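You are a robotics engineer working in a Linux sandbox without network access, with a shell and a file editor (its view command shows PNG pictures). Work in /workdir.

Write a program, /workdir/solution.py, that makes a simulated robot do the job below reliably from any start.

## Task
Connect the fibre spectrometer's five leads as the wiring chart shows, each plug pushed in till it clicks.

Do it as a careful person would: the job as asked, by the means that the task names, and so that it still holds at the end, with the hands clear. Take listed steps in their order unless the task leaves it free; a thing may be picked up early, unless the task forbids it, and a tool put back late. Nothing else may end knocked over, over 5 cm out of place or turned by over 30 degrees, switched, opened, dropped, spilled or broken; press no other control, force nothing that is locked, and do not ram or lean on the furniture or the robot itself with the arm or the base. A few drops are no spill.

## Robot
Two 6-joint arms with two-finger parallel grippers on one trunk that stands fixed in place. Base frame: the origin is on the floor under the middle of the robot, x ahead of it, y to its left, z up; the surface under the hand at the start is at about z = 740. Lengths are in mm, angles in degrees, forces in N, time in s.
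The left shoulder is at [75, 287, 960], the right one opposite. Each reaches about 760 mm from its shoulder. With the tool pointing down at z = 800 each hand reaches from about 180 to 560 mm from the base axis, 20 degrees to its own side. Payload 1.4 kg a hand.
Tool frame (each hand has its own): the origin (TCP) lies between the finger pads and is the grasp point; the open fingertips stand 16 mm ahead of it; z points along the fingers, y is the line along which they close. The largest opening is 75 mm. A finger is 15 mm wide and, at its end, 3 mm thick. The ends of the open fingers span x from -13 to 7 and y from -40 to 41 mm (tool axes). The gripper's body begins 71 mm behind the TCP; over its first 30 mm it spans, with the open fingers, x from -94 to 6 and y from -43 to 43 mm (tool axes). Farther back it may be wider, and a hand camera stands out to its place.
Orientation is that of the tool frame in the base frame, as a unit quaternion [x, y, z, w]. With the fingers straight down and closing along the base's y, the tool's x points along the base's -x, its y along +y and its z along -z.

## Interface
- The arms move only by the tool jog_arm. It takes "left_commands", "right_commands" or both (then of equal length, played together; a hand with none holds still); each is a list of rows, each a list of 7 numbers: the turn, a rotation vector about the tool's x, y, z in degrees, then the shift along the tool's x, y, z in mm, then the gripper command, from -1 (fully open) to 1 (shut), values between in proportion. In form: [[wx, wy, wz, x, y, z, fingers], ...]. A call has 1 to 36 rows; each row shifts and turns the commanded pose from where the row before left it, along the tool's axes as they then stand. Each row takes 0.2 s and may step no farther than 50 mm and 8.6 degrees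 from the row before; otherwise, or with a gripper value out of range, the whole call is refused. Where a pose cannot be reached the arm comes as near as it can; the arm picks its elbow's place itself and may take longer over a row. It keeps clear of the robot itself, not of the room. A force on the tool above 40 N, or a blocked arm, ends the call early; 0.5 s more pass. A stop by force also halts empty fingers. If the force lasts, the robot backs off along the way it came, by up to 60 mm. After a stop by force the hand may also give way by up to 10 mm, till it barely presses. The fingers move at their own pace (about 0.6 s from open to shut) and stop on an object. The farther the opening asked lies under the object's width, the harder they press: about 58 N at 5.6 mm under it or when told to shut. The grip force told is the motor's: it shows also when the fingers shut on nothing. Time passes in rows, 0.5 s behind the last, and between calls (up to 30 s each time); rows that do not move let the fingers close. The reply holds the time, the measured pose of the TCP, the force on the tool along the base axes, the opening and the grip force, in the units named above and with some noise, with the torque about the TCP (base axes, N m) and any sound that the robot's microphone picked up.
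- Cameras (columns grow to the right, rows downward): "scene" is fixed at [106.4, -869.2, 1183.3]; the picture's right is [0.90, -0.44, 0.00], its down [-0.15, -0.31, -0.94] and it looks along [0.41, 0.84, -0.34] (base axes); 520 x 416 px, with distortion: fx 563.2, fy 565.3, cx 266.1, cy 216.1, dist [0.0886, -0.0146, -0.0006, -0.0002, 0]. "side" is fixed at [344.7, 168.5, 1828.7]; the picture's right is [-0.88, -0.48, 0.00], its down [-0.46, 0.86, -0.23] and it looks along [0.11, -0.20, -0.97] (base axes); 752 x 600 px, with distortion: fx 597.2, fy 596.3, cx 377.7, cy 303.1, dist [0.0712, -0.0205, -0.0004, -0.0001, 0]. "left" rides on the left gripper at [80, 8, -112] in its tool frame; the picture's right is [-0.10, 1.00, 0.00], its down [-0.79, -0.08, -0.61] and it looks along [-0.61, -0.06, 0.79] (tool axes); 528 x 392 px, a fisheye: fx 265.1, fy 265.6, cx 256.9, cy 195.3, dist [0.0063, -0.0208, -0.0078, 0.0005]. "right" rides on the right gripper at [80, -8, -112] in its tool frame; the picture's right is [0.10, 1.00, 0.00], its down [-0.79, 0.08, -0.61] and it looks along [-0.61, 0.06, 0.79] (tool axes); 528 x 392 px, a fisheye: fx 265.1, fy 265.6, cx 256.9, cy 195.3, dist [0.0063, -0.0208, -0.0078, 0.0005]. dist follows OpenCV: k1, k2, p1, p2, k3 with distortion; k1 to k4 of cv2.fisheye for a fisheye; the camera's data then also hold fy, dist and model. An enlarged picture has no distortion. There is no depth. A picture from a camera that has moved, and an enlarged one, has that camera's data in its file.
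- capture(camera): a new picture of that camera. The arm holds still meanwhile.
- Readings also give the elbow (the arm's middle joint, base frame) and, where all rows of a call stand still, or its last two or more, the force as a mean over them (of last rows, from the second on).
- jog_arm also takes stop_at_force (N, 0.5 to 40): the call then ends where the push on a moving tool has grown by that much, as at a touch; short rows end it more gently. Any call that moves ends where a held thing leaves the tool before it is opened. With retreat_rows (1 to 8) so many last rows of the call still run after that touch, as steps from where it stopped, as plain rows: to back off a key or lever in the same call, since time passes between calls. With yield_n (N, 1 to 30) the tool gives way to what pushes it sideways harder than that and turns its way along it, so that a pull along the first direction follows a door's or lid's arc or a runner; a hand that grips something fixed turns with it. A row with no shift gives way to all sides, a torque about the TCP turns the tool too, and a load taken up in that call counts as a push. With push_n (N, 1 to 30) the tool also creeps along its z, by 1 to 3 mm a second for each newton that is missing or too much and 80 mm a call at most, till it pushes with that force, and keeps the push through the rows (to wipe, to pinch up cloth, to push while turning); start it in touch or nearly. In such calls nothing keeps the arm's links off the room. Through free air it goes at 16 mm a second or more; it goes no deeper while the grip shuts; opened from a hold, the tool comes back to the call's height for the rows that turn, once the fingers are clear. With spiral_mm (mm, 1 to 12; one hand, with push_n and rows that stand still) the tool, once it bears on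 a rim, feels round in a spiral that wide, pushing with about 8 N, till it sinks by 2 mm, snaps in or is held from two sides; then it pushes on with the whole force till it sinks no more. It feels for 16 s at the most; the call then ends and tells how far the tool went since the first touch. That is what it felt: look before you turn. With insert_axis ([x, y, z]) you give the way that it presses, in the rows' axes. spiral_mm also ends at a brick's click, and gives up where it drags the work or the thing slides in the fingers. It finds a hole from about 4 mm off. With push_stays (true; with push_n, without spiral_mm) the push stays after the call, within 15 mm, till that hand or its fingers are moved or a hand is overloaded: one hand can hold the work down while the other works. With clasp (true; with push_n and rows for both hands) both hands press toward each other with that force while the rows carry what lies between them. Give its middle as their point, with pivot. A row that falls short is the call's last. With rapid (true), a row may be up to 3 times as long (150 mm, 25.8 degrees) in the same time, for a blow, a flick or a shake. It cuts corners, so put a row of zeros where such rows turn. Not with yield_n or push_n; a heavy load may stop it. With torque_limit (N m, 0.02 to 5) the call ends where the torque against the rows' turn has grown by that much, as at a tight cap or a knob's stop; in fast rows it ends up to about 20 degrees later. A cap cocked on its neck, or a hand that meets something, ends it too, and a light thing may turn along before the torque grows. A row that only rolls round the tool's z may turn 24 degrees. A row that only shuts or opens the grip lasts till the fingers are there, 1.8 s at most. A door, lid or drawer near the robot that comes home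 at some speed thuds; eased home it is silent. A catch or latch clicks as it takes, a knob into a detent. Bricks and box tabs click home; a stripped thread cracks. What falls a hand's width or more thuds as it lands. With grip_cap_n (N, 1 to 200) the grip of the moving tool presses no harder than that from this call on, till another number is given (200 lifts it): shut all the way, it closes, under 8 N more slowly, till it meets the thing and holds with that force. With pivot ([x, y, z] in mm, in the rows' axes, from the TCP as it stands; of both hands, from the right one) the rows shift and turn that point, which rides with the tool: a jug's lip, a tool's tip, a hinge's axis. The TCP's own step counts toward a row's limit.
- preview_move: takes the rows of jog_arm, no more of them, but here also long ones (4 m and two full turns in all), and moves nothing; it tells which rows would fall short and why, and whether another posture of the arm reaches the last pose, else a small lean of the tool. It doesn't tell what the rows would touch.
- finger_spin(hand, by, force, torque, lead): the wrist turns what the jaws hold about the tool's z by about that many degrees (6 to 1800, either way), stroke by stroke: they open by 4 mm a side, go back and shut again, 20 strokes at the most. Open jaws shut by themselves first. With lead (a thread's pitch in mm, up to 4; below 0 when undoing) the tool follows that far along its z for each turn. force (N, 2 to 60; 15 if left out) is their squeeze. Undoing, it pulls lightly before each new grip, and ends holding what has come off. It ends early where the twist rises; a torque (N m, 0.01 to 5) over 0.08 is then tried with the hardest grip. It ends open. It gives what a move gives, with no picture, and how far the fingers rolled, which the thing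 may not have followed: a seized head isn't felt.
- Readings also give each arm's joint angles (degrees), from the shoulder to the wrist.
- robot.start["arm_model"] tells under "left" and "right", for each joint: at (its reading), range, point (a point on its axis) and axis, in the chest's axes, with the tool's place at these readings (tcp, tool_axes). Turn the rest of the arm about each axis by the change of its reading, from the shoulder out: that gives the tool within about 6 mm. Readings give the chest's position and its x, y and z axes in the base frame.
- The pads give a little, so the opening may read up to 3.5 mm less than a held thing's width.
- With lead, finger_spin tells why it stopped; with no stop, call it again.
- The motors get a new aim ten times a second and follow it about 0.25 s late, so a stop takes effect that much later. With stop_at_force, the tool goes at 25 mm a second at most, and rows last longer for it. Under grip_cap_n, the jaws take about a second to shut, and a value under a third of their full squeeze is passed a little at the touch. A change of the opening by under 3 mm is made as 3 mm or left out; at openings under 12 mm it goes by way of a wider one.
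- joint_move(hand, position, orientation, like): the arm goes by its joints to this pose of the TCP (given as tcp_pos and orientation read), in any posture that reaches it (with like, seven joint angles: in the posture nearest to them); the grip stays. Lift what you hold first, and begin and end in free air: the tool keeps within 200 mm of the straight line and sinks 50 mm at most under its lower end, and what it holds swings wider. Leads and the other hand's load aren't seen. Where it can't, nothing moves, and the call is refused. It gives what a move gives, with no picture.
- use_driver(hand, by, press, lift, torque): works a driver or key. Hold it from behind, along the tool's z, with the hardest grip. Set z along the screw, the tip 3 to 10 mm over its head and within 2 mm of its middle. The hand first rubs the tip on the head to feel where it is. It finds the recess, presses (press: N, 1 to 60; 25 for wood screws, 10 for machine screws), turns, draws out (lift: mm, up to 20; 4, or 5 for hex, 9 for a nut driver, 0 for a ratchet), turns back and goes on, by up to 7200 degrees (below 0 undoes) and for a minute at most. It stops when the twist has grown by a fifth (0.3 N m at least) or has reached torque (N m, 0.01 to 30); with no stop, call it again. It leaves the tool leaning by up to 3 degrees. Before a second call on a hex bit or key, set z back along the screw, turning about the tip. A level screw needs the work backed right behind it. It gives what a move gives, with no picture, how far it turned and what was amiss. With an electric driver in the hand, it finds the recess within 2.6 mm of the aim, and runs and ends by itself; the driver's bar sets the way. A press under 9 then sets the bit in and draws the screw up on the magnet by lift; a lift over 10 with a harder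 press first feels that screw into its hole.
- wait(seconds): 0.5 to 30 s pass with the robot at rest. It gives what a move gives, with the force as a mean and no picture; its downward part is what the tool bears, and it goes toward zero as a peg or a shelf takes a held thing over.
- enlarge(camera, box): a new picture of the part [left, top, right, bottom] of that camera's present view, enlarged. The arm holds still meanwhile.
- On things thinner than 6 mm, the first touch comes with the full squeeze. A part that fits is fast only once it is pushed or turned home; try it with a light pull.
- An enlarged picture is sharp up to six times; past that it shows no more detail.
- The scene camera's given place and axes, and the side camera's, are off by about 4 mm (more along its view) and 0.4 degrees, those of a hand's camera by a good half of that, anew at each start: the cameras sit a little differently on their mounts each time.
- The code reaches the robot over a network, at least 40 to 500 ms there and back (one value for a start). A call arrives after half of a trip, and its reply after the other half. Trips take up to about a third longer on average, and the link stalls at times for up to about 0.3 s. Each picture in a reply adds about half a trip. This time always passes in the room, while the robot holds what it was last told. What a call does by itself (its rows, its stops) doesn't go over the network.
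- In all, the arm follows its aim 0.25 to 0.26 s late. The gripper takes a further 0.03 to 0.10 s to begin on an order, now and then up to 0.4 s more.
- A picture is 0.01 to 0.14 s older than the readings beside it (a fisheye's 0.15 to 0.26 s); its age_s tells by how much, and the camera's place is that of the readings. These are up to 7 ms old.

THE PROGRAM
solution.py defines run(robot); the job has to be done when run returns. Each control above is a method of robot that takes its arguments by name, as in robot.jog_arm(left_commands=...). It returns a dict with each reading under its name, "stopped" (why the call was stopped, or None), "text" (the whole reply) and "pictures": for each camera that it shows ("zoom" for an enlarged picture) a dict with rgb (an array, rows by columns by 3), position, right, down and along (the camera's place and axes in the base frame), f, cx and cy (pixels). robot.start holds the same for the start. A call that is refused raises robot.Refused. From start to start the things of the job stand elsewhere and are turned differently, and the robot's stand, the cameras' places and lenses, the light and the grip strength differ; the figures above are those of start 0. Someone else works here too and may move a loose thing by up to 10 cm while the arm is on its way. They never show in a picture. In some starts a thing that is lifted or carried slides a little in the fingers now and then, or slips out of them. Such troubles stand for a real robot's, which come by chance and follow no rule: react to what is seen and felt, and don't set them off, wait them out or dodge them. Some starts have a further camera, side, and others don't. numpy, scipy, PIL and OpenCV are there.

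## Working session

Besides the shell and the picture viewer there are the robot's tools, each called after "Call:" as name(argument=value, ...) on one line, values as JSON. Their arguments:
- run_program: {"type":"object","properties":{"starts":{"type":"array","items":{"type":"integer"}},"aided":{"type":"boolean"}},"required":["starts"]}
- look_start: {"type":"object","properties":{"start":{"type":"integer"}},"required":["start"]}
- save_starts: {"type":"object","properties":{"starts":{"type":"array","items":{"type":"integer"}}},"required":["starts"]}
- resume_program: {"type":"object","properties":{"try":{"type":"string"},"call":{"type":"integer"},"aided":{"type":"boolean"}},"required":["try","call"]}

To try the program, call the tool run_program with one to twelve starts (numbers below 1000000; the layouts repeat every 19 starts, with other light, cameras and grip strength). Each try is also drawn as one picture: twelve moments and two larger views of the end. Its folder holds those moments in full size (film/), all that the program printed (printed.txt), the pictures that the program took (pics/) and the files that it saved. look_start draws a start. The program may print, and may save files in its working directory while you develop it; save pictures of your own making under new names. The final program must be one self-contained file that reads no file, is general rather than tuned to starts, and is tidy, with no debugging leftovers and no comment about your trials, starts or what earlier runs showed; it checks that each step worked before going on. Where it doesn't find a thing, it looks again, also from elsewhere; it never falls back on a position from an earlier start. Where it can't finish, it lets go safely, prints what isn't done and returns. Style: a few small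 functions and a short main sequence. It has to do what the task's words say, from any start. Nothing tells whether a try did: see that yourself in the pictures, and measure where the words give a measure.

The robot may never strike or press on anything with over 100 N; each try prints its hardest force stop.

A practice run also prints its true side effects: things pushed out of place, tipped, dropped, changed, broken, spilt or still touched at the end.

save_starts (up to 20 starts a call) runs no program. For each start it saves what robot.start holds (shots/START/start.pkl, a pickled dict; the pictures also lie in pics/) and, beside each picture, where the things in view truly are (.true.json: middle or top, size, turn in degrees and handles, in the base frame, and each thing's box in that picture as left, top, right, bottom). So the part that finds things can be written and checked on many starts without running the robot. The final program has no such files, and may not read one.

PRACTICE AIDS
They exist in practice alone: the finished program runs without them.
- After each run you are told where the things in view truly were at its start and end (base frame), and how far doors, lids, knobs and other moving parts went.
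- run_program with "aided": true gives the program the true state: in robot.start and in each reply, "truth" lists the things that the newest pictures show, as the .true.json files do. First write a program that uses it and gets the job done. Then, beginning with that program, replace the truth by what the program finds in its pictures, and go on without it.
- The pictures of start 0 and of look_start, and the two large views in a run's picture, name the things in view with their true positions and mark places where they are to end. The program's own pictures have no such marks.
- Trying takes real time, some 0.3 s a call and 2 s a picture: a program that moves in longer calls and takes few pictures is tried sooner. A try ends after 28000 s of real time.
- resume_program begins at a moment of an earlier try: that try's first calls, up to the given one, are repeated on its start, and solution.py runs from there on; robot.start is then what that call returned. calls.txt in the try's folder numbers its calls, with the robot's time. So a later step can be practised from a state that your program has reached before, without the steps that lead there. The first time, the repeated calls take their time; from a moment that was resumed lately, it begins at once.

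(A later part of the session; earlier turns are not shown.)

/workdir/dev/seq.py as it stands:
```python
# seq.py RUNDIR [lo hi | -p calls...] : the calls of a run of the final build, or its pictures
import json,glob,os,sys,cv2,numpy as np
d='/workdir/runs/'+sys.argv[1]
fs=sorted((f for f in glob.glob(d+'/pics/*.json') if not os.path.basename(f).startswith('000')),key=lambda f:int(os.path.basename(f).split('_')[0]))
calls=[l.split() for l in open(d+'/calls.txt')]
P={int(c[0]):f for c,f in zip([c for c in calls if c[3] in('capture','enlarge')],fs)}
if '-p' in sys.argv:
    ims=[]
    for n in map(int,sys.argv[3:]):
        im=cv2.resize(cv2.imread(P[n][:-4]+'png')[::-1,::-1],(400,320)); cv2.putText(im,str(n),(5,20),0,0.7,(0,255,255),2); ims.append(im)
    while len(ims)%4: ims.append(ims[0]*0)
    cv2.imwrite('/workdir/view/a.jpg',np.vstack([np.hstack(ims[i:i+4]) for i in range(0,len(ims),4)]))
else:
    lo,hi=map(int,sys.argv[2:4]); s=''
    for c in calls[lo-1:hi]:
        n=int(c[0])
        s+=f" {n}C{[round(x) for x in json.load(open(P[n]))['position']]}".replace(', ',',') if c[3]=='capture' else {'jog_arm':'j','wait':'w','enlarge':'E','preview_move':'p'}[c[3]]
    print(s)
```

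```bash
cd /workdir && cat src/70_hands.py src/80_run.py
```

```text
# ---------------------------------------------------------------- handling plugs

AIMS = [(0, 0.3), (0, 1.8), (0, -1.5), (1.8, 0.3), (-1.8, 0.3)]  # left of and above the socket, try by try
PUSH = np.array([1, 0, -0.14])  # a little downward, which spares the soft wrist
LONGEST_LEAD = 95  # with its command farther ahead than this, the arm stops as blocked


def holds(arm):
    return arm.opening == 0 and arm.read("finger_gap") > 2


def sideways(arm, colour):
    """Whether the fingers hold a flat plug by its broad faces, so that it can't go in."""
    return arm.read("finger_gap") < SHAPES[colour].width - 3


def right_gap(gap, width, grip):
    """Whether the shut fingers stand as far apart as they should with nothing else between them."""
    if on_cable(grip):
        return 1.5 < gap < 6
    return any(-1.9 < gap - size < 0.5 for size in (width, PLUG_HEIGHT))


def last_look(arm, plug, pose, insist):
    """The pose of the plug before the fingers. To insist is to go by the look from above if nothing clear shows."""
    seen, share = plug_close_up(arm.look(middle(plug), 50), plug.colour, plug.pose)
    log('close', between(pose, seen), share, err(plug.colour, seen))  # DEV
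    if share > 0.45 and norm(between(pose, graspable(seen)) / (20, 20, 7, 90, 90, 20)) < 1:
        return graspable(seen)
    if insist:
        return pose
    raise Failed(f"the {plug.colour} plug is not where it was seen")


def grasp(arm, plug, grip, insist):
    """Shuts the fingers on the plug, and gives its pose in the tool frame.

    They shut softly first, to feel that no cable is caught; if one is, they come in again with less room to spare.
    """
    pose, tool, width = anchor(plug, grip), grip_pose(grip), SHAPES[plug.colour].width
    arm.opening = wide = opening_for(plug, grip)
    arm.move(raised(drawn_back(pose @ tool, 40), 100), drawn_back(pose @ tool, 40))
    arm.look()
    if on_bench(plug) and not on_cable(grip):
        pose = last_look(arm, plug, pose, insist)
    for opening in (wide, 10 if on_cable(grip) else width + 3):
        arm.trim(drawn_back(pose @ tool, 20))
        if opening != wide:
            arm.set_fingers(opening)
        arm.trim(drawn_back(pose @ tool, 7))
        arm.trim(pose @ tool)
        if norm(arm.read("mean force")) > 20:
            raise Failed(f"something is in the hand's way at the {plug.colour} plug")
        off, gap = between(pose, arm.pose() @ inv(tool)), arm.set_fingers(0, softly=on_bench(plug))
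        log('grasp', off, gap, arm.read('mean force'), '' if opening == wide else 'NARROW')  # DEV
        if right_gap(gap, width, grip):
            arm.set_fingers(0, softly=on_cable(grip))
            return inv(frame(off[:3] * (1, 0, 1)) @ grip_pose(grip._replace(skew=180 * round(grip.skew / 180))))
        arm.set_fingers(wide)
    raise Failed(f"the fingers did not close on the {plug.colour} lead alone")


def let_go(arm):
    """Opens the fingers and draws the hand back and up."""
    if arm.opening == 0:
        arm.set_fingers(max(arm.read("finger_gap"), 10) + 11)
    pose = drawn_back(arm.pose(), 40)
    arm.move(pose, raised(pose, 125))


def lay_down(step, held, bench):
    """Lowers the held plug onto a free spot, flat, and pointing toward the units as far as the wrist allows."""
    arm, colour, now, boxes = step.arm, step.plug.colour, step.arm.pose() @ held, obstacles(bench, step.plug)
    rolls = np.multiply((55, 40), (-1) ** bench.setbacks[colour]) if sideways(arm, colour) else (0,)
    for _, spot in free_spots(bench.charted(), step.socket):
        if not has_room(arm, lying(spot, 0) @ grip_pose(GRIPS[0]), 28, boxes):
            continue
        for turn, roll in product((0, 0.3, 0.5, 0.7, 1), rolls):
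            pose = lying(spot + (0, 0, 1.5 + abs(roll) / 8), turn * heading(now), 0, roll) @ inv(held)
            if has_room(arm, pose, 26, boxes):
                log('lay', spot, turn, roll)  # DEV
                arm.move(raised(arm.pose(), 70), raised(pose, 70), raised(pose, pose[2, 3] + 10))
                arm.trim(pose)
                return
    arm.move(lying((*place(now, PLUG_MIDDLE)[:2], PLUG_HEIGHT / 2 + 3), heading(now)) @ inv(held))


def measure_hold(arm, socket, held):
    """Holds the plug over bare bench, and measures how it sits in the fingers; it may have slid along in them."""
    for x, aside in (-115, 0), (-135, -25), (-135, 25):
        arm.hover((x, socket.y + aside, 72), 5)
        if not holds(arm):
            break
        view = arm.picture(place(held, PLUG_MIDDLE), 42)
        fits = [plug_in_hand(view, socket.colour, held @ frame((slid, 0, 0))) for slid in (0, 5, 10, -5)]
        pose, share = max(fits, key=lambda each: each[1])
        if share < max(fits[0][1] + 0.1, 0.5):
            pose, share = fits[0]
        log('hand', between(held, pose), share, arm.read('finger_gap'), err(socket.colour, arm.pose() @ pose))  # DEV
        if share > 0.33 and abs(between(held, pose)[4]) < 12:
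            return pose
    raise Failed(f"the {socket.colour} plug has slipped")


def line_up(arm, socket, held, aim):
    """Brings the plug's nose just before the socket, in ever shorter moves."""
    def before(distance):
        return home(socket) @ frame((-SHAPES[socket.colour].nose - distance, *aim)) @ inv(held)
    arm.move(before(45), before(22))
    arm.look()
    arm.trim(before(14))
    arm.trim(before(9))
    arm.look(home(socket)[:3, 3], 75)
    arm.trim(before(5))
    arm.trim(before(2))


def push_in(arm, socket, held, spot):
    """From this spot before the socket, pushes straight and ever harder till just past the click, then eases off.

    Tells whether the plug sits in the socket.
    """
    nose, trail = SHAPES[socket.colour].nose, inv(arm.reading()) @ arm.command

    def command(ahead, force):
        pose = home(socket) @ frame(spot - ahead * NEARER) @ inv(held)
        return arm.reading_for(pose) @ trail @ arm.give(held[:3, 3], held[:3, :3] @ PUSH * force)
    for force in range(0, 34, 3):
        if arm.lead(command(2, force)) > LONGEST_LEAD or (force > 15 and spot[0] < 2 - nose) or norm(spot[1:]) > 4:
            break
        clicked = "snap" in arm.sounds
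        arm.send(command(2, force), pace=10)
        off = between(home(socket), arm.sighted() @ held)  # DEV
        spot = off[:3]  # DEV
        #FINAL spot = between(home(socket), arm.sighted() @ held)[:3]
        log('F', force, off, arm.read('mean force'), round(arm.lead(arm.command)))  # DEV
        if clicked or norm(arm.read("mean force")) > (20 if "snap" in arm.sounds else 33):
            break
    arm.send(command(0, force / 2), command(0, force / 15), pace=12)
    log('eased', arm.read('mean force'))  # DEV
    return "snap" in arm.sounds or (spot[0] > -nose / 2 and norm(spot[1:]) < 4)


def plug_in(arm, socket, held, boxes):
    if sideways(arm, socket.colour):
        raise Failed(f"the {socket.colour} plug is not flat in the fingers")
    for aim in AIMS:
        held = measure_hold(arm, socket, held)
        if not has_room(arm, home(socket) @ inv(held), SHAPES[socket.colour].width, boxes, margin=0):
            raise Failed(f"the {socket.colour} plug sits askew in the fingers")
        line_up(arm, socket, held, aim)
        try:
            if push_in(arm, socket, held, (0.5 - SHAPES[socket.colour].nose, *aim)):
                return
        except Failed:
            if "snap" in arm.sounds:
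                return
        arm.trim(frame(40 * NEARER) @ arm.pose(), pace=8)
    raise Failed(f"the {socket.colour} plug did not go into {socket.name}")


def pull_out(arm, held):
    """Pulls ever harder till the plug comes out of its socket."""
    for _ in range(7):
        arm.send(arm.command @ arm.give(held[:3, 3], -4 * held[:3, :3] @ PUSH), pace=10)
        if (arm.sighted() @ held)[0, 3] < -6:
            return arm.move(frame(45 * NEARER) @ arm.pose(), pace=10)
    arm.send(arm.reading(), pace=10)
    raise Failed("a plug did not come out")


def carry(step, held, bench):
    """Lifts the plug and plugs it in. If it is only to be shifted or does not go in, lays it down again."""
    arm, plugged = step.arm, False
    try:
        clear = drawn_back(arm.pose(), 40)
        arm.move(clear, raised(clear, 70), pace=15)
        if not step.shift:
            plug_in(arm, step.socket, held, obstacles(bench, step.plug))
            plugged = True
    finally:
        if holds(arm) and not plugged:
            lay_down(step, held, bench)


def carry_out(step, bench):
    """Takes the plug and plugs it in, pushes it home or shifts it. Whatever happens, the hand ends empty and clear."""
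    arm, plug, grip, socket, _ = step
    try:
        held = grasp(arm, plug, grip, insist=bench.setbacks[plug.colour] % 2)
        if on_cable(grip):
            arm.trim(frame((-70, 0, 12)) @ arm.pose(), pace=10)
        elif grip in PUSHING_GRIPS:
            push_in(arm, socket, held, between(home(socket), plug.pose)[:3])
        else:
            if not on_bench(plug):
                pull_out(arm, held)
            carry(step, held, bench)
    finally:
        let_go(arm)


def attempt(step, bench):
    """Carries a step out and looks at what has come of it. A plug that wasn't heard to click gets a second push."""
    arm, plug, _, socket, shift = step
    arm.sounds, worked = "", True
    bench.done.discard(socket)
    bench.note(plug)
    try:
        carry_out(step, bench)
    except Failed as reason:
        log('FAILED', reason)  # DEV
        print(f"Trying again: {reason}.")
        worked = False
    bench.take(plug)
    y = (arm.pose() @ frame((0, 0, 50)))[1, 3]
    if shift:
        bench.shifts[socket] += 1
        worked &= bench.shifts[socket] < 3
    else:
        if "snap" in arm.sounds or (worked and not on_bench(plug)):
            bench.done.add(socket)
        bench.check(arm, socket)
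    if socket not in bench.done:
        bench.setbacks[plug.colour] += not (worked and on_bench(plug))
        bench.survey(arm, y)


# ---------------------------------------------------------------- the job

def search(arms, bench, socket):
    """Looks for a socket's plug: strip by strip, from a little elsewhere each time, and in the socket itself."""
    bench.searches += 1
    for y in sorted(np.arange(250, -700, -STRIP) + 40 * (bench.searches % 3 - 1), key=lambda y: abs(y - socket.y)):
        bench.survey(nearer_arm(arms, y), y, lean=bench.searches % 2 * 10)
        if all(other.colour != socket.colour for other in bench.missing()):
            return
    for other in bench.open_sockets(socket.colour):
        bench.check(nearer_arm(arms, other.y), other)


def advance(arms, bench):
    """Chooses a step, looks afresh at its plug, and carries it out."""
    seen, sought = [], set()
    for _ in range(5):
        for socket in bench.missing():
            if socket.colour not in sought:
                sought.add(socket.colour)
                search(arms, bench, socket)
        step = choose(arms, bench)
        if step is None:
            bench.setbacks["search"] += 1
            bench.loose = []
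            raise Failed("no plug was found that could be taken")
        make_way(arms, step.arm)
        if not on_bench(step.plug) or any(plug is step.plug for plug in seen):
            break
        seen += bench.survey(step.arm, middle(step.plug)[1])
    log('STEP', step.arm.side, step.plug.colour, middle(step.plug), heading(step.plug.pose), step.grip, None if step.shift else step.socket)  # DEV
    attempt(step, bench)


def get_bearings(arms, bench):
    left, right = arms
    calibrate(make_way(arms, left), UNITS[1], 180)
    for y in range(250, -200, -STRIP):
        bench.survey(left, y)
    calibrate(make_way(arms, right), UNITS[3], place(inv(left.base), (0, -355, 0))[1])
    for y in range(-625, -200, STRIP):
        bench.survey(right, y)


def connect_all(arms, bench):
    for _ in range(4 * len(CHART)):
        try:
            if bench.open_sockets():
                advance(arms, bench)
            else:
                for socket in sorted(CHART, key=lambda socket: -socket.y):
                    bench.check(nearer_arm(arms, socket.y), socket)
                if not bench.open_sockets():
                    return
        except Failed as reason:
            log('FAILED', reason)  # DEV
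            print(f"Trying again: {reason}.")
        if max(bench.setbacks.values(), default=0) > 6:
            return


def run(robot):
    marks, bench = known_marks(), Bench()
    arms = [Arm(robot, side, marks) for side in ("left", "right")]
    try:
        get_bearings(arms, bench)
        connect_all(arms, bench)
    except Failed as reason:
        print(f"Stopped: {reason}.")
    for arm in arms:
        with suppress(Failed):
            park(arm)
    for socket in bench.open_sockets():
        print(f"Not done: the {socket.colour} plug is not in {socket.name}.")
    print(f"{len(bench.done)} of {len(CHART)} plugs are in.")
```

```bash
cd /workdir && cat src/40_arm.py
```

```text
# ---------------------------------------------------------------- the arms

FINGERTIP = np.array([5., 0, 16])  # midway between the tips' lower corners, in the tool frame
WIDE_OPEN = 75


def find_fingertip(view, aside):
    """How clearly the tip of an open finger shows in a view posed in the tool frame, and the way to it."""
    sight = FINGERTIP - view.pose[:3, 3]
    right, down = np.array([0., 1, 0]), np.array([-sight[2], 0, sight[0]]) / norm(sight)
    out, low, _ = np.moveaxis(lattice((0, 0, 0), np.sign(aside) * np.eye(3)[0], np.eye(3)[1], 12, 12, 0.15), -1, 0)
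    finger = (low > -0.25) & (out > -0.17 * low) & (out < 2.7 + 0.8 * low)
    seen = view.sample(lattice(FINGERTIP + aside * right, right, down, 26, 26, 0.15))
    best, across, along = best_match(seen.mean(-1), cv2.GaussianBlur(-finger.astype(np.float32), (0, 0), 1))
    return best, sight + aside * right + 0.15 * (across * right + along * down)


class Arm:
    """One arm: moves it in the row frame and keeps an estimate of how its readings are off.

    The estimate has six joint offsets, six numbers for the base in the row frame, and six for the play that is
    left over at the hand, which is forgotten as the hand moves on.
    """
    JOINTS = [0, 1, 3, 4, 5, 6]
    STIFFNESS = np.array([3300, 6400, 6300, 232, 200, 230])  # N mm a degree
    PLAY = np.diag([0] * 12 + [1.5, 2, 1.5, 0.4, 0.3, 0.4]) ** 2
    DOUBT = np.diag([1.5, 1.5, 1.5, 3, 3, 3, 40, 40, 8, 0.7, 1, 3] + [0] * 6) ** 2 + PLAY

    def __init__(self, robot, side, marks):
        self.robot, self.side, self.marks = robot, side, marks
        self.sign = 1 if side == "left" else -1
        self.reply = robot.start
        model = robot.start["arm_model"][side]
        self.chest = frame(robot.start["chest position"])
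        self.axes, self.points, self.zero, self.limits = (np.array(model[key])[self.JOINTS]
                                                          for key in ("axis", "point", "at", "range"))
        self.tool = from_axes(model["tcp"], model["tool_axes"])
        self.command, self.opening, self.sounds, self.at_rest = self.reading(), WIDE_OPEN, "", True
        self.lens = View(robot.start["pictures"][side])
        self.mount = inv(self.reading()) @ self.lens.pose
        self.white = np.ones(3, np.float32)
        self.seat = np.eye(4)
        self.base = np.eye(4)
        self.errors = np.zeros(18)
        self.covariance = self.DOUBT

    def call(self, control, **arguments):
        try:
            reply = getattr(self.robot, control)(**arguments)
        except self.robot.Refused as refusal:
            raise Failed(f"{control} was refused ({refusal})") from refusal
        self.sounds += str(reply.get("heard") or "")
        if reply.get("heard") or reply.get("stopped"): log('!!', reply.get("heard"), reply.get("stopped"))  # DEV
        return reply

    def read(self, name):
        return np.array(self.reply[f"{self.side}_{name}"])

    def reading(self):
        return frame(self.read("tcp_pos"), Rotation.from_quat(self.read("orientation")).as_rotvec(degrees=True))

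    def angles(self):
        return self.read("joint angles")[self.JOINTS]

    def forward(self, angles):
        pose = self.chest
        for axis, point, angle in zip(self.axes, self.points, angles - self.zero):
            turn = frame(point, axis * angle)
            turn[:3, 3] -= turn[:3, :3] @ point
            pose = pose @ turn
        return pose @ self.tool

    def inverse(self, pose):
        """The joint angles that come nearest to a pose in the base frame."""
        angles = np.array([10., 25, 110, 10, 90, 0])
        for _ in range(25):
            def miss(trial):
                return between(pose, self.forward(trial)) * [1, 1, 1, 4, 4, 4]
            slope = jacobian(miss, angles)
            step = np.linalg.solve(slope.T @ slope + 0.02 * np.eye(6), slope.T @ miss(angles))
            angles = np.clip(angles - step * min(1, 25 / (norm(step) + 1e-9)), *self.limits.T)
            if norm(step) < 0.05:
                break
        return angles

    def correction(self, angles, errors):
        """What takes a read pose to the true one in the row frame, apart from the play."""
        return self.base @ nudge(errors[6:12]) @ self.forward(angles + errors[:6]) @ inv(self.forward(angles))

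    def pose(self):
        """The true pose of the tool."""
        return self.correction(self.angles(), self.errors) @ self.reading() @ nudge(self.errors[12:]) @ self.seat

    def reading_for(self, pose):
        """What the readings will be when the tool truly is at this pose."""
        pose = pose @ inv(nudge(self.errors[12:]) @ self.seat)
        reading = inv(self.correction(self.angles(), self.errors)) @ pose
        return inv(self.correction(self.inverse(reading), self.errors)) @ pose

    def row(self, step):
        return [*step[3:].tolist(), *step[:3].tolist(), 1 - 2 * float(self.opening) / WIDE_OPEN]

    def reaches(self, pose):
        """Whether the arm gets there with its elbow well bent, and clear of the trunk."""
        reading = self.reading_for(pose)
        angles, rows = self.inverse(reading), {f"{self.side}_commands": [self.row(between(self.command, reading))]}
        return (norm(between(reading, self.forward(angles))) < 1 and angles[2] > 50
                and abs(self.limits - angles[:, None]).min() > 4
                and (reading[0, 3] > 380 or "robot's body" not in self.call("preview_move", **rows)["text"]))

    def give(self, point, force):
        """How far the command has to lead the tool for it to exert a force at a point, both in the tool frame."""
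        angles = self.angles()
        here = inv(self.forward(angles))
        levers = np.degrees(jacobian(lambda trial: place(here @ self.forward(trial), point), angles))
        return here @ self.forward(angles + force @ levers / self.STIFFNESS)

    def lead(self, command):
        return norm(between(self.reading(), command)[:3])

    def send(self, *poses, pace=30, **options):
        """Takes the commanded pose through these poses of the base frame, pace mm a row."""
        rows, before = [], self.reading()
        for pose in poses:
            whole = between(self.command, pose)
            for left in range(int(max(norm(whole[:3]) / pace, norm(whole[3:]) / 6)) + 1, 0, -1):
                step = between(self.command, pose) / left
                rows.append(self.row(step))
                self.command = self.command @ nudge(step)
        rows += [self.row(np.zeros(6))] * 2
        self.at_rest = False
        for first in range(0, len(rows), 36):
            self.reply = self.call("jog_arm", **{f"{self.side}_commands": rows[first:first + 36]}, **options)
            if self.reply["stopped"] or "out of reach" in self.reply["text"]:
                self.command = self.reading()
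                raise Failed(f"the {self.side} arm could not finish a move")
        self.forget(0.97 * np.exp(-norm(between(before, self.reading()) * [1, 1, 1, 3, 3, 3]) / 150))

    def forget(self, kept):
        fade = np.r_[np.ones(12), np.full(6, kept)]
        self.errors = self.errors * fade
        self.covariance = self.covariance * np.outer(fade, fade) + (1 - kept ** 2) * self.PLAY

    def move(self, *poses, **options):
        self.send(*map(self.reading_for, poses), **options)

    def trim(self, pose, **options):
        """A short move that also makes up for how far the tool trails its command."""
        self.send(self.reading_for(pose) @ inv(self.reading()) @ self.command, **options)

    def set_fingers(self, opening, softly=False):
        self.opening = opening
        self.send(self.command, grip_cap_n=6 if softly else 200)
        return self.read("finger_gap")

    def hover(self, point, lean, yaw=0):
        """Goes to a pose to look from or, if that is out of reach, to one nearer the middle of the arm's range."""
        inward = 1 if place(inv(self.base), point)[0] > 350 or lean < 20 else -1
        for k in inward * np.arange(10):
            pose = tool_pose(point + 8 * k * NEARER, lean + 2 * k, yaw)
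            if self.reaches(pose):
                break
        with suppress(Failed):
            self.move(pose)

    def settle(self):
        """Waits in free air till the arm has come to rest."""
        for _ in range(8):
            if not self.at_rest:
                before, self.reply = self.reading(), self.call("wait", seconds=0.5)
                self.at_rest = self.lead(before) < 0.4
        if self.lead(self.command) > 7:  # a stop has reset the command
            log('resync', between(self.reading(), self.command))  # DEV
            self.command = self.reading()

    def picture(self, point=None, half=0):
        """A new view: the whole picture, or an enlargement of half pixels around a point of the tool frame."""
        if point is None:
            picture = self.call("capture", camera=self.side)["pictures"][self.side]
        else:
            size = np.array(self.lens.rgb.shape[1::-1])
            middle = np.clip(self.lens.pixels(place(self.seat, point), self.mount), half, size - half)
            box = [int(edge) for edge in (*(middle - half), *(middle + half))]
            picture = self.call("enlarge", camera=self.side, box=box)["pictures"]["zoom"]
        view = View(picture, self.reading(), self.angles(), self.white)
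        view.pose = inv(self.seat) @ self.mount
        return view

    def hides(self, pixel):
        """Whether a pixel of the whole picture is on or close to one of the wide open fingers."""
        tips = self.lens.pixels(place(self.seat, FINGERTIP + np.outer((0.5, -0.5), WIDE_OPEN * RIGHT)), self.mount)
        return pixel[1] > tips[:, 1].mean() - 20 and not tips[0, 0] + 13 < pixel[0] < tips[1, 0] - 13

    def look(self, point=None, half=0):
        """A new view, registered in the row frame; an enlarged one is centred on a point of that frame."""
        self.settle()
        view = self.picture(None if point is None else place(inv(self.pose()), point), half)
        if self.register(view) < 3 and point is None:
            self.covariance = self.covariance + 16 * self.PLAY
            log('wider', self.register(view), view.step)  # DEV
            #FINAL self.register(view)
        return view

    def sighted(self):
        """The tool's pose by the camera alone, since the readings miss how the arm bends under a push."""
        view = self.picture()
        on_tool, view.pose = view.pose, self.pose() @ view.pose
        locate(view, self.marks, np.diag([4, 4, 4, 1, 1, 1]) ** 2)
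        return view.pose @ inv(on_tool)

    def register(self, view, guess=None):
        """Gives a view its true pose, and learns the arm's errors from it. Tells how many marks were seen."""
        def camera(errors):
            return self.correction(view.angles, errors) @ view.tool @ nudge(errors[12:]) @ self.mount
        view.pose = expected = camera(self.errors)
        slope = jacobian(lambda errors: between(expected, camera(errors)), self.errors)
        prior = slope @ self.covariance @ slope.T
        step, spread, agreeing = locate(view, self.marks, prior, guess)
        view.step, view.spread, view.agreeing = step, spread, agreeing  # DEV
        if agreeing >= 3:
            gain = self.covariance @ slope.T @ inv(prior)
            self.covariance = self.covariance - gain @ (prior - spread) @ gain.T
            for _ in range(3):
                self.errors = self.errors + gain @ (step - between(expected, camera(self.errors)))
        view.pose = camera(self.errors)
        return agreeing

    def find_row(self, unit, y):
        """Looks for a unit from y, and from beside that if need be, to get the first fix on the row."""
        for aside, x in ((0, 370), (80, 330), (-80, 400), (160, 350), (-160, 350)):
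            self.send(tool_pose((x, y + aside, BENCH_Z + 210), 38))
            self.settle()
            view = self.picture()
            view.pose = read = view.tool @ self.mount
            for guess in search_unit(view, unit):
                self.base = frame((*-inv(guess @ inv(read))[:2, 3], -BENCH_Z))
                kept = self.errors, self.covariance
                if self.register(view, guess) >= 4:
                    return
                self.errors, self.covariance = kept
        raise Failed("the units were not found")

    def relearn(self, views):
        """Works the errors out afresh from these views, starting from the present estimate."""
        self.covariance = self.DOUBT
        for view in views:
            self.forget(0)
            self.register(view)

    def find_fingertips(self, points):
        """Measures how the open fingers sit before the camera, at these points till each tip has shown clearly."""
        tips, gap = {}, self.read("finger_gap")
        for point in points:
            self.hover(point, 0)
            view = self.picture(FINGERTIP, 85)
            for sign in (-1, 1):
                clearness, way = find_fingertip(view, sign * gap / 2)
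                log('tip', sign, clearness, way)  # DEV
                if clearness > 0.85:
                    tips[sign] = way
            if len(tips) == 2:
                way = (tips[1] + tips[-1]) / 2 * gap / norm(tips[1] - tips[-1])
                self.seat = self.seat @ frame(view.pose[:3, 3] + way - FINGERTIP)
                return
        raise Failed(f"the {self.side} fingertips were not seen")
```

```bash
cd /workdir/dev && python3 seq.py 042_start198 60 843
```

```text
jw 62C[240,125,1053]EEjjw 68C[239,-128,989]jw 71C[339,-64,982]jw 74C[340,-238,977]jw 77C[272,-296,881]Ejw 81C[271,-167,883]Ejw 85C[270,-77,883]Ejw 89C[270,55,885]Epjw 94C[216,0,849]pjw 98C[218,-271,845]pjEpjEpjw 108C[229,-398,1044]Epjw 113C[231,-273,1045]Epjw 118C[231,-147,1047]EEEpjw 125C[234,-19,1051]EEpjw 131C[233,-56,1052]EEjw 136C[282,-60,851]Ejjjjjjpppppppjjjjpjw 158C[232,-96,1050]EEjpjw 165C[242,118,1054]EEjw 170C[266,104,804]EjjjjjjjEjw 182C[314,195,813]jjwEjjj 190C[338,195,813]j 192C[340,197,813]j 194C[342,196,814]j 196C[345,196,813]j 198C[347,196,813]j 200C[350,195,812]j 202C[353,195,813]j 204C[354,196,813]jjjjw 210C[352,195,930]Ejpjw 216C[232,5,1053]EEjw 221C[269,34,812]EjjjjjjjEjw 233C[308,-66,816]jjwEjjj 241C[332,-67,815]j 243C[335,-67,816]j 245C[338,-67,816]j 247C[340,-68,816]j 249C[343,-68,816]j 251C[346,-68,816]j 253C[347,-70,817]jjjjw 259C[348,-69,930]Eppjpjw 267C[238,213,1052]EEppjw 274C[222,174,806]EjjjjjjjEjw 286C[314,99,814]jjwEjjj 294C[338,100,814]j 296C[342,100,813]j 298C[346,99,814]j 300C[348,100,815]j 302C[350,100,815]j 304C[351,100,814]j 306C[354,100,814]j 308C[356,100,815]jjjjw 314C[351,100,930]Eppppppjw 324C[237,313,1052]EEpppjw 332C[227,189,803]EjjjjjjjEjw 344C[310,251,813]jjwEjjj 352C[337,250,814]j 354C[339,250,813]j 356C[343,250,813]j 358C[346,250,813]j 360C[351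,249,813]j 362C[353,251,814]jjjjw 368C[352,251,930]Epppjw 375C[237,364,1053]EEppjww 383C[272,464,804]EjjjjjjjEjw 395C[315,304,812]jjwEjjj 403C[338,306,813]j 405C[341,306,813]j 407C[345,308,813]j 409C[347,307,814]j 411C[348,307,814]j 413C[350,308,814]j 415C[353,306,814]j 417C[354,306,814]jjjjw 423C[351,307,930]Epjw 428C[237,437,1052]Ejw 432C[290,468,804]EjjjjjjjEjww 445C[313,413,813]jjwEjjj 453C[338,411,814]j 455C[341,411,813]j 457C[344,411,814]j 459C[346,411,814]j 461C[347,411,814]j 463C[348,411,814]j 465C[350,411,815]j 467C[353,412,814]j 469C[355,411,814]jjjjw 475C[352,412,930]Epppppppjpjw 488C[231,-93,1048]Epppjw 495C[203,-73,812]EjjjjjjjEjw 507C[307,30,819]jjwEjjj 515C[332,30,818]j 517C[336,30,818]j 519C[339,29,818]j 521C[342,29,818]j 523C[344,29,818]j 525C[346,28,819]j 527C[348,27,820]j 529C[352,27,819]jjjjw 535C[348,27,931]Epjw 540C[231,-151,1047]EEjw 545C[265,-110,809]EjjjjjjjEjw 557C[306,-123,817]jjwEjjj 565C[333,-125,817]j 567C[336,-125,818]j 569C[338,-125,818]j 571C[341,-125,818]j 573C[344,-125,818]j 575C[346,-126,818]j 577C[350,-125,817]j 579C[352,-126,819]jjjjww 586C[346,-124,928]Eppppjw 594C[229,-239,1043]Epppjww 602C[210,-282,808]EjjjjjjjEjw 614C[312,-180,815]jjwEjjj 622C[338,-181,817]j 624C[340,-181,817]j 626C[342,-181,816]j 628C[344,-182,817]j 630C[345,-183,818]j 632C[348,-182,817]j 634C[350,-183,817]j 636C[351,-183,818]j 638C[352,-183,818]jjjjw 644C[347,-181,928]Epjw 649C[232,-181,1047]jw 652C[307,-178,801]jjjjjj 659C[342,-181,784]j 661C[342,-181,785]j 663C[343,-182,784]j 665C[343,-182,784]j 667C[344,-182,784]j 669C[344,-182,785]j 671C[345,-182,785]j 673C[345,-182,785]j 675C[346,-183,786]j 677C[346,-182,786]jjjjw 683C[349,-182,930]Epjw 688C[231,-187,1043]jw 691C[314,-180,842]jjjjjj 698C[338,-181,816]j 700C[337,-180,815]j 702C[335,-180,815]j 704C[333,-181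,814]j 706C[329,-182,816]j 708C[328,-183,816]j 710C[288,-192,816]jjjEjw 717C[313,-180,824]jjwEjjj 725C[333,-181,824]j 727C[334,-182,825]j 729C[336,-182,825]j 731C[338,-182,825]j 733C[339,-182,825]j 735C[341,-182,825]j 737C[344,-182,825]j 739C[346,-183,825]jjjjw 745C[347,-181,928]Epppppjw 754C[230,-333,1047]Eppppjw 762C[230,-285,810]EjjjjjjjEjw 774C[308,-293,816]jjwEjjj 782C[334,-295,817]j 784C[336,-295,817]j 786C[338,-294,818]j 788C[340,-295,817]j 790C[343,-294,817]j 792C[345,-295,817]jjjjw 798C[347,-293,928]Ejjw 803C[350,413,929]Ejw 807C[350,306,928]Ejw 811C[350,252,929]Ejw 815C[351,196,928]Ejw 819C[350,100,929]Ejw 823C[349,45,930]Ejjw 828C[347,-66,928]Ejw 832C[348,-125,928]Ejww 837C[348,-180,928]Ejw 841C[344,-292,927]Ej
```

```bash
cd /workdir && cmp solution.py runs/042_start208/solution.py && echo same && cd dev && python3 seq.py 042_start198 -p 622 630 638 644 652 659 677 683 691 710 739 745 && sed -n '618,648p' ../runs/042_start198/calls.txt | tr '\n' ';'
```

```text
same
618 1011.2 s enlarge;619 1013.2 s jog_arm;620 1015.0 s jog_arm;621 1016.8 s jog_arm;622 1017.3 s capture;623 1019.9 s jog_arm;624 1020.5 s capture;625 1022.9 s jog_arm;626 1023.5 s capture;627 1026.0 s jog_arm;628 1026.5 s capture;629 1029.0 s jog_arm;630 1029.5 s capture;631 1032.0 s jog_arm;632 1032.6 s capture;633 1035.0 s jog_arm;634 1035.5 s capture;635 1038.0 s jog_arm;636 1038.5 s capture;637 1041.0 s jog_arm;638 1041.5 s capture;639 1045.2 s jog_arm;640 1047.2 s jog_arm;641 1049.5 s jog_arm;642 1051.9 s jog_arm;643 1053.5 s wait;644 1054.1 s capture;645 1055.2 s enlarge;646 1056.1 s preview_move;647 1058.7 s jog_arm;648 1060.2 s wait;
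```

```bash
cd /workdir/dev && python3 seq.py 042_start199 95 916
```

```text
 95C[286,-401,1050]pjw 99C[287,-276,1052]EEpjw 105C[289,-155,1054]EEEEEEpjw 115C[292,-30,1054]EEEEEpjw 124C[289,-155,1054]EEEEEEjw 133C[333,-175,852]Ejjjjjjjjjjpjw 148C[289,-124,1055]EEEEEEEjpjw 160C[288,192,1050]Ejw 164C[338,152,850]Ejjjjjjjjjjpjw 179C[288,223,1050]Ejpjw 185C[292,-59,1055]EEEEEEjw 194C[319,-83,852]Ejjjjjjjjjjpjw 209C[222,54,1037]EEpppjw 217C[288,-193,1053]EEEEEppjw 227C[220,-204,804]EjjjjjjjEjw 239C[370,-298,812]jjwEjjj 247C[394,-299,812]j 249C[396,-299,812]j 251C[397,-299,811]j 253C[399,-298,812]j 255C[401,-299,813]j 257C[401,-299,812]j 259C[404,-298,812]j 261C[406,-299,811]jjjjw 267C[402,-299,929]Eppppjw 275C[288,-95,1054]EEEEEppjw 285C[299,-210,850]Ejjjjjjppjjjjpjw 302C[289,-165,1054]EEEpppjw 311C[288,-167,1052]EEEppjw 319C[273,-244,804]EjjjjjjjEjw 331C[371,-187,811]jjwEjjj 339C[394,-189,811]j 341C[396,-188,810]j 343C[398,-189,810]j 345C[400,-189,811]j 347C[402,-190,811]j 349C[405,-189,810]j 351C[407,-190,811]jjjjw 357C[403,-189,929]Epjw 362C[279,-14,1052]EEEjw 368C[310,13,807]EjjjjjjjEjw 380C[367,-79,814]jjwEjjj 388C[393,-79,814]j 390C[396,-80,814]j 392C[399,-79,814]j 394C[401,-80,815]j 396C[403,-81,815]j 398C[406,-80,814]j 400C[408,-80,814]j 402C[409,-80,814]j 404C[410,-81,815]jjjjw 410C[404,-79,931]Epjw 415C[290,-78,1054]Ejw 419C[365,-77,796]jjjjjj 426C[400,-78,778]j 428C[400,-79,777]j 430C[401,-80,776]j 432C[402,-80,776]j 434C[402,-80,777]j 436C[403,-80,777]j 438C[403,-80,777]j 440C[404,-80,777]jjjjw 446C[405,-80,929]Epjw 451C[287,-83,1049]Ejw 455C[370,-76,836]jjjjjj 462C[394,-77,811]j 464C[393,-77,811]j 466C[391,-78,812]j 468C[390,-77,811]j 470C[387,-78,813]j 472C[348,-92,814]jjjEjw 479C[364,-80,815]jjwEjjj 487C[386,-79,817]j 489C[389,-79,818]j 491C[392,-79,817]j 493C[394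,-80,817]j 495C[396,-80,818]j 497C[397,-80,818]j 499C[400,-79,817]j 501C[402,-80,818]jjjjw 507C[405,-79,928]Ejpjw 513C[290,80,1052]EEEjw 519C[324,74,804]Ejjjjjjjjjjpjw 534C[289,124,1053]EEpjw 540C[290,78,1053]EEjw 545C[278,-14,808]EjjjjjjjEjw 557C[362,39,812]jjwEjjj 565C[388,41,814]j 567C[391,41,813]j 569C[395,41,813]j 571C[398,42,814]j 573C[402,42,814]j 575C[404,42,815]jjjjw 581C[405,42,931]Ejpjw 587C[290,-124,1049]EEEjw 593C[284,-70,804]EjjjjjjjEjw 605C[366,-135,812]jjwEjjj 613C[388,-134,813]j 615C[392,-134,812]j 617C[395,-134,812]j 619C[398,-134,812]j 621C[400,-135,813]j 623C[402,-134,814]j 625C[405,-135,813]j 627C[406,-135,815]jjjjw 633C[404,-135,928]Ejpjw 639C[289,128,1050]Ejw 643C[300,51,805]EjjjjjjjEjw 655C[361,190,809]jjwEjjj 663C[385,191,810]j 665C[387,191,810]j 667C[388,191,810]j 669C[391,191,810]j 671C[394,191,810]j 673C[397,191,809]j 675C[400,191,810]jjjjw 681C[402,192,928]Epjw 686C[289,223,1048]EEjw 691C[287,182,803]EjjjjjjjEjw 703C[363,95,811]jjwEjjj 711C[389,95,813]j 713C[393,95,813]j 715C[397,95,812]j 717C[400,95,812]j 719C[405,95,811]j 721C[407,96,813]jjjjw 727C[403,98,928]Epjw 732C[287,285,1048]EEjw 737C[300,214,802]EjjjjjjjEjw 749C[364,247,812]jjwEjjj 757C[388,246,812]j 759C[390,245,813]j 761C[394,246,814]j 763C[396,246,813]j 765C[399,246,812]j 767C[401,245,812]j 769C[404,246,812]j 771C[406,246,813]jjjjw 777C[402,248,927]Epjw 782C[286,372,1048]EEjw 787C[282,441,802]EjjjjjjjEjw 799C[368,303,815]jjwEjjj 807C[392,302,814]j 809C[394,301,814]j 811C[397,300,814]j 813C[400,301,814]j 815C[401,302,815]j 817C[402,302,815]j 819C[406,300,814]j 821C[407,302,815]jjjjw 827C[402,304,928]Epjw 832C[285,461,1048]Ejw 836C[302,437,804]EjjjjjjjEjw 848C[365,410,813]jjwEjjj 856C[391,406,812]j 858C[394,406,812]j 860C[397,406,812]j 862C[400,406,812]j 864C[403,406,812]j 866C[404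,406,813]jjjjw 872C[400,406,927]Ejw 876C[401,406,926]Ejw 880C[401,301,927]Ejw 884C[402,248,926]Ejw 888C[403,193,927]Ejw 892C[402,96,927]Ejw 896C[403,42,926]Ejjw 901C[405,-79,929]Ejww 906C[404,-136,929]Ejw 910C[404,-192,929]Ejw 914C[402,-300,927]Ej
```

View /workdir/view/a.jpg

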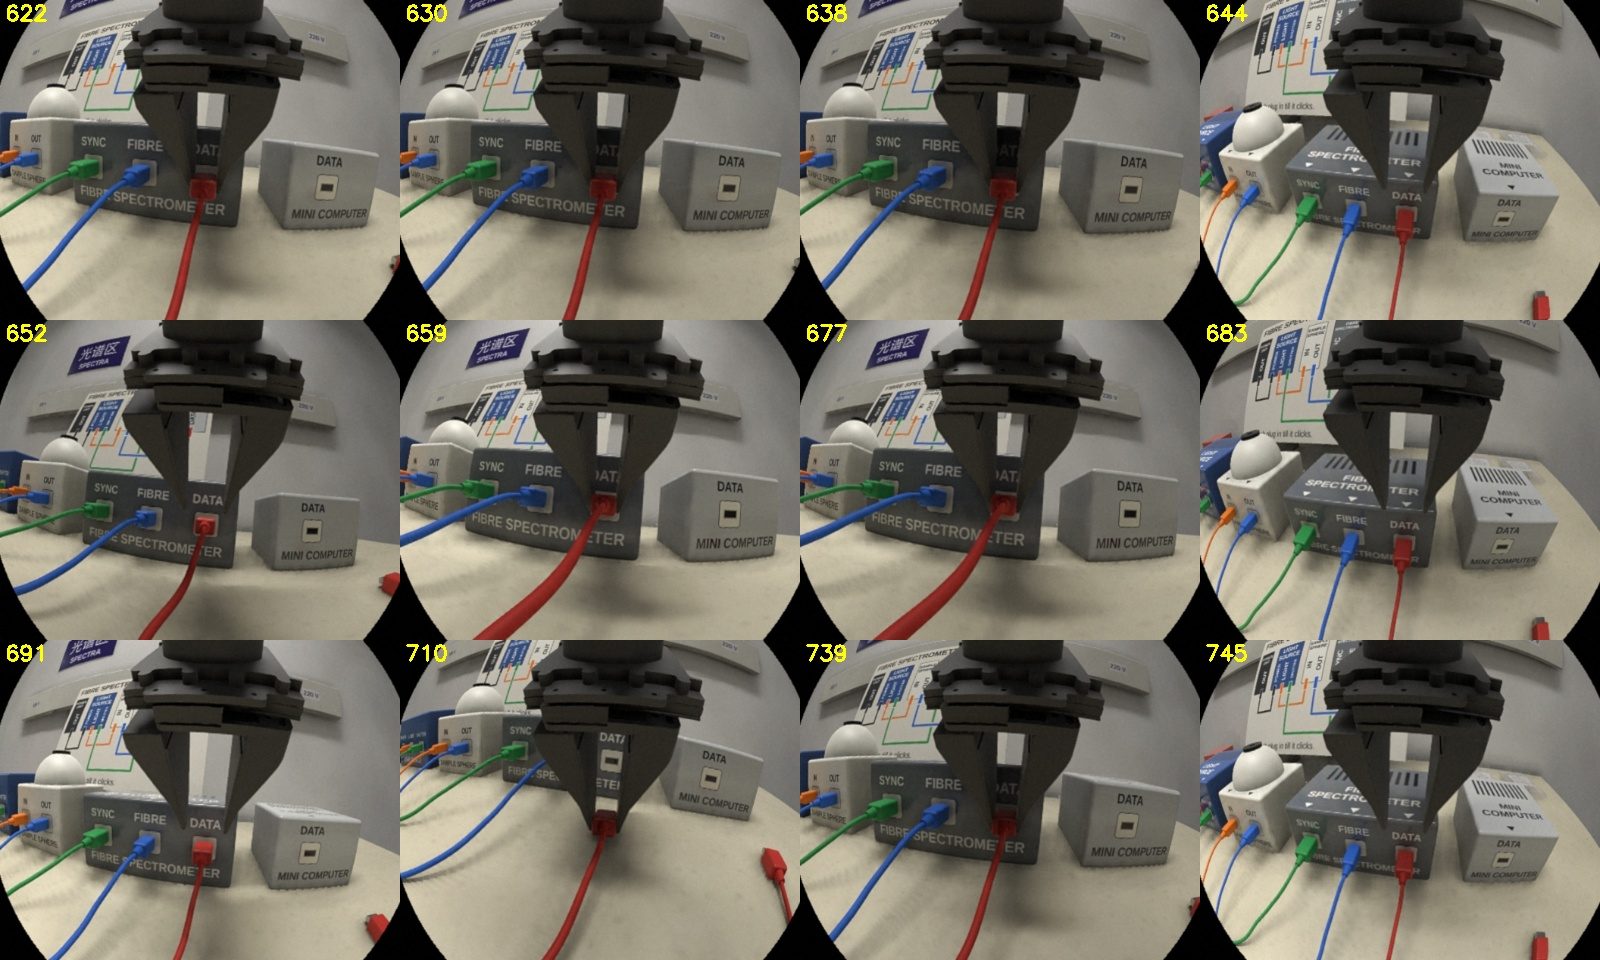

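```bash
cd /workdir && cmp solution.py runs/042_start208/solution.py && echo same && cp runs/042_start208/solution.py dev/final_v9.py && rm -rf src_v9 && cp -r src src_v9 && cat > solution.py <<'EOF'
def run(robot):
    print(robot.start["text"])
EOF
sed -n '656,683p' runs/042_start198/calls.txt | tr '\n' ';'; echo; sed -n '424,446p' runs/042_start199/calls.txt | tr '\n' ';'
```

```text
same
656 1074.7 s jog_arm;657 1076.5 s jog_arm;658 1078.2 s jog_arm;659 1078.7 s capture;660 1081.0 s jog_arm;661 1081.6 s capture;662 1083.8 s jog_arm;663 1084.3 s capture;664 1086.6 s jog_arm;665 1087.1 s capture;666 1089.4 s jog_arm;667 1090.0 s capture;668 1092.2 s jog_arm;669 1093.1 s capture;670 1095.3 s jog_arm;671 1095.8 s capture;672 1098.2 s jog_arm;673 1098.7 s capture;674 1100.9 s jog_arm;675 1101.5 s capture;676 1103.7 s jog_arm;677 1104.3 s capture;678 1106.4 s jog_arm;679 1108.2 s jog_arm;680 1110.5 s jog_arm;681 1113.3 s jog_arm;682 1114.9 s wait;683 1115.6 s capture;
424 589.5 s jog_arm;425 590.9 s jog_arm;426 591.2 s capture;427 593.2 s jog_arm;428 593.5 s capture;429 595.4 s jog_arm;430 595.6 s capture;431 597.6 s jog_arm;432 597.9 s capture;433 599.7 s jog_arm;434 600.0 s capture;435 601.9 s jog_arm;436 602.2 s capture;437 604.1 s jog_arm;438 604.4 s capture;439 606.2 s jog_arm;440 606.5 s capture;441 608.8 s jog_arm;442 611.2 s jog_arm;443 613.3 s jog_arm;444 615.9 s jog_arm;445 617.2 s wait;446 617.5 s capture;
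```

Call:
resume_program(try="042_start198", call=678)

```text
start 198: the program ran to its end; ended at 1107 s after 0 calls; force stops 1, the hardest at 40 N; side effects: fs red lead a is still touched; picture: runs/043_start198/film.png
truly, at the start (base frame, mm): power lead middle [332.0, 455.0, 743.0]; black plug middle [455.0, 423.0, 746.0], turned -127.0 degrees; black plug middle [397.0, 346.0, 746.0], turned -127.0 degrees; fibre lead middle [266.0, 220.0, 743.0]; orange plug middle [372.0, 295.0, 746.0], turned -77.0 degrees; orange plug middle [394.0, 202.0, 746.0], turned -77.0 degrees; shutter lead middle [324.0, 48.0, 743.0]; green plug middle [439.0, 105.0, 746.0], turned -86.0 degrees; green plug middle [446.0, 9.0, 746.0], turned -86.0 degrees; fibre lead middle [318.0, -106.0, 743.0]; blue plug middle [435.0, -53.0, 746.0], turned -87.0 degrees; blue plug middle [440.0, -149.0, 746.0], turned -87.0 degrees; data lead middle [280.0, -310.0, 743.0]; red plug middle [381.0, -234.0, 746.0], turned -76.0 degrees; red plug middle [405.0, -327.0, 746.0], turned -76.0 degrees
truly, at the end (base frame, mm): power lead middle [375.0, 339.0, 758.0]; black plug middle [491.0, 395.0, 780.0], turned -90.0 degrees; black plug middle [491.0, 290.0, 780.0], turned -90.0 degrees; fibre lead middle [377.0, 156.0, 758.0]; orange plug middle [493.0, 235.0, 780.0], turned -90.0 degrees; orange plug middle [493.0, 85.0, 780.0], turned -90.0 degrees; shutter lead middle [388.0, 60.0, 757.0]; green plug middle [492.0, 180.0, 780.0], turned -90.0 degrees; green plug middle [492.0, -65.0, 780.0], turned -90.0 degrees; fibre lead middle [377.0, -41.0, 758.0]; blue plug middle [493.0, 31.0, 780.0], turned -90.0 degrees; blue plug middle [493.0, -120.0, 780.0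], turned -90.0 degrees; data lead middle [339.0, -225.0, 750.0]; red plug middle [490.0, -175.0, 780.0], turned -90.0 degrees; red plug middle [406.0, -325.0, 746.0], turned -99.0 degrees; sample bag middle [787.0, -325.0, 750.0], turned -96.0 degrees
clock: 1106.4
left_tcp_pos: [298.7, 481.7, 971.9]
left_orientation: [0.003, 0.976, 0.001, 0.216]
left_ft_force: [-0.4, -1.0, -0.8]
left_mean force: [0.41, -0.34, -0.13]
left_wrist_torque: [-0.03, 0.01, 0.02]
left_finger_gap: 23.1
left_gripper_force: 0.0
left_joint angles: [-41.0, -4.3, 0.0, 110.9, 54.1, 74.0, -38.5]
left_elbow: [60.0, 299.9, 1223.1]
right_tcp_pos: [477.4, -173.9, 803.4]
right_orientation: [0.012, 0.855, 0.022, 0.517]
right_ft_force: [-7.4, 1.1, 4.7]
right_mean force: [-37.05, -1.21, 12.48]
right_wrist_torque: [-0.07, -0.1, -0.09]
right_finger_gap: 16.0
right_gripper_force: 51.4
right_joint angles: [22.4, 30.1, 0.0, 141.0, -51.8, 108.3, 13.2]
right_elbow: [201.0, -241.9, 1188.2]
right joints allow a turn about the tool's z of: [100.0, -130.0]
chest position: [-0.3, 0.0, 960.0]
chest axes: [[1.0, 0.0001, 0.0002], [-0.0001, 1.0, -0.0001], [-0.0002, 0.0001, 1.0]]
stops so far: 1, the hardest at 40 N
stopped in row 3 (right hand): the force on the tool passed its limit at 40 N (the readings are from after the stop); the commanded pose is now the measured one
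```

Call:
resume_program(try="042_start199", call=441)

```text
start 199: the program ran to its end; ended at 609 s after 0 calls; force stops 1, the hardest at 40 N; side effects: fs green lead b is still touched; picture: runs/044_start199/film.png
truly, at the start (base frame, mm): power lead middle [344.0, 453.0, 743.0]; black plug middle [472.0, 450.0, 746.0], turned -113.0 degrees; black plug middle [433.0, 362.0, 746.0], turned -113.0 degrees; fibre lead middle [357.0, 199.0, 743.0]; orange plug middle [461.0, 275.0, 746.0], turned -75.0 degrees; orange plug middle [485.0, 182.0, 746.0], turned -75.0 degrees; shutter lead middle [370.0, 63.0, 743.0]; green plug middle [495.0, 92.0, 746.0], turned -99.0 degrees; green plug middle [480.0, -2.0, 746.0], turned -99.0 degrees; fibre lead middle [351.0, -114.0, 743.0]; blue plug middle [462.0, -47.0, 746.0], turned -81.0 degrees; blue plug middle [477.0, -142.0, 746.0], turned -81.0 degrees; data lead middle [267.0, -142.0, 741.0]; red plug middle [381.0, -85.0, 747.0], turned -86.0 degrees; red plug middle [388.0, -181.0, 746.0], turned -86.0 degrees
truly, at the end (base frame, mm): power lead middle [344.0, 453.0, 743.0]; black plug middle [472.0, 450.0, 746.0], turned -113.0 degrees; black plug middle [433.0, 362.0, 746.0], turned -113.0 degrees; fibre lead middle [342.0, 220.0, 743.0]; orange plug middle [461.0, 275.0, 746.0], turned -75.0 degrees; orange plug middle [457.0, 213.0, 746.0], turned -76.0 degrees; shutter lead middle [405.0, 16.0, 750.0]; green plug middle [495.0, 92.0, 746.0], turned -97.0 degrees; green plug middle [542.0, -65.0, 780.0], turned -90.0 degrees; fibre lead middle [325.0, -42.0, 743.0]; blue plug middle [435.0, 68.0, 746.0], turned -58.0 degrees; blue plug middle [443.0, -111.0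, 746.0], turned -91.0 degrees; data lead middle [426.0, -235.0, 758.0]; red plug middle [540.0, -175.0, 780.0], turned -90.0 degrees; red plug middle [540.0, -285.0, 780.0], turned -90.0 degrees; wiring chart middle [821.0, 19.0, 916.0], turned -95.0 degrees
clock: 608.8
left_tcp_pos: [300.0, 479.7, 970.3]
left_orientation: [-0.003, 0.977, 0.001, 0.214]
left_ft_force: [-1.0, 0.3, -0.2]
left_mean force: [-0.11, 0.42, 0.0]
left_wrist_torque: [-0.01, -0.01, -0.02]
left_finger_gap: 75.1
left_gripper_force: 0.1
left_joint angles: [-40.4, -4.3, 0.0, 111.2, 53.7, 74.4, -37.4]
left_elbow: [60.0, 299.9, 1223.0]
right_tcp_pos: [536.9, -68.6, 787.5]
right_orientation: [-0.016, 0.872, -0.002, 0.489]
right_ft_force: [-4.8, 1.9, 3.3]
right_mean force: [-37.14, -1.84, 10.97]
right_wrist_torque: [-0.03, -0.06, -0.05]
right_finger_gap: 16.0
right_gripper_force: 58.0
right_joint angles: [32.8, 44.3, 0.0, 109.7, -28.2, 116.8, 16.8]
right_elbow: [232.2, -189.2, 1149.0]
right joints allow a turn about the tool's z of: [100.0, -130.0]
chest position: [-0.1, -0.1, 960.0]
chest axes: [[1.0, 0.0, 0.0002], [0.0, 1.0, 0.0], [-0.0002, 0.0, 1.0]]
stops so far: 1, the hardest at 40 N
stopped in row 3 (right hand): the force on the tool passed its limit at 40 N (the readings are from after the stop); the commanded pose is now the measured one
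```

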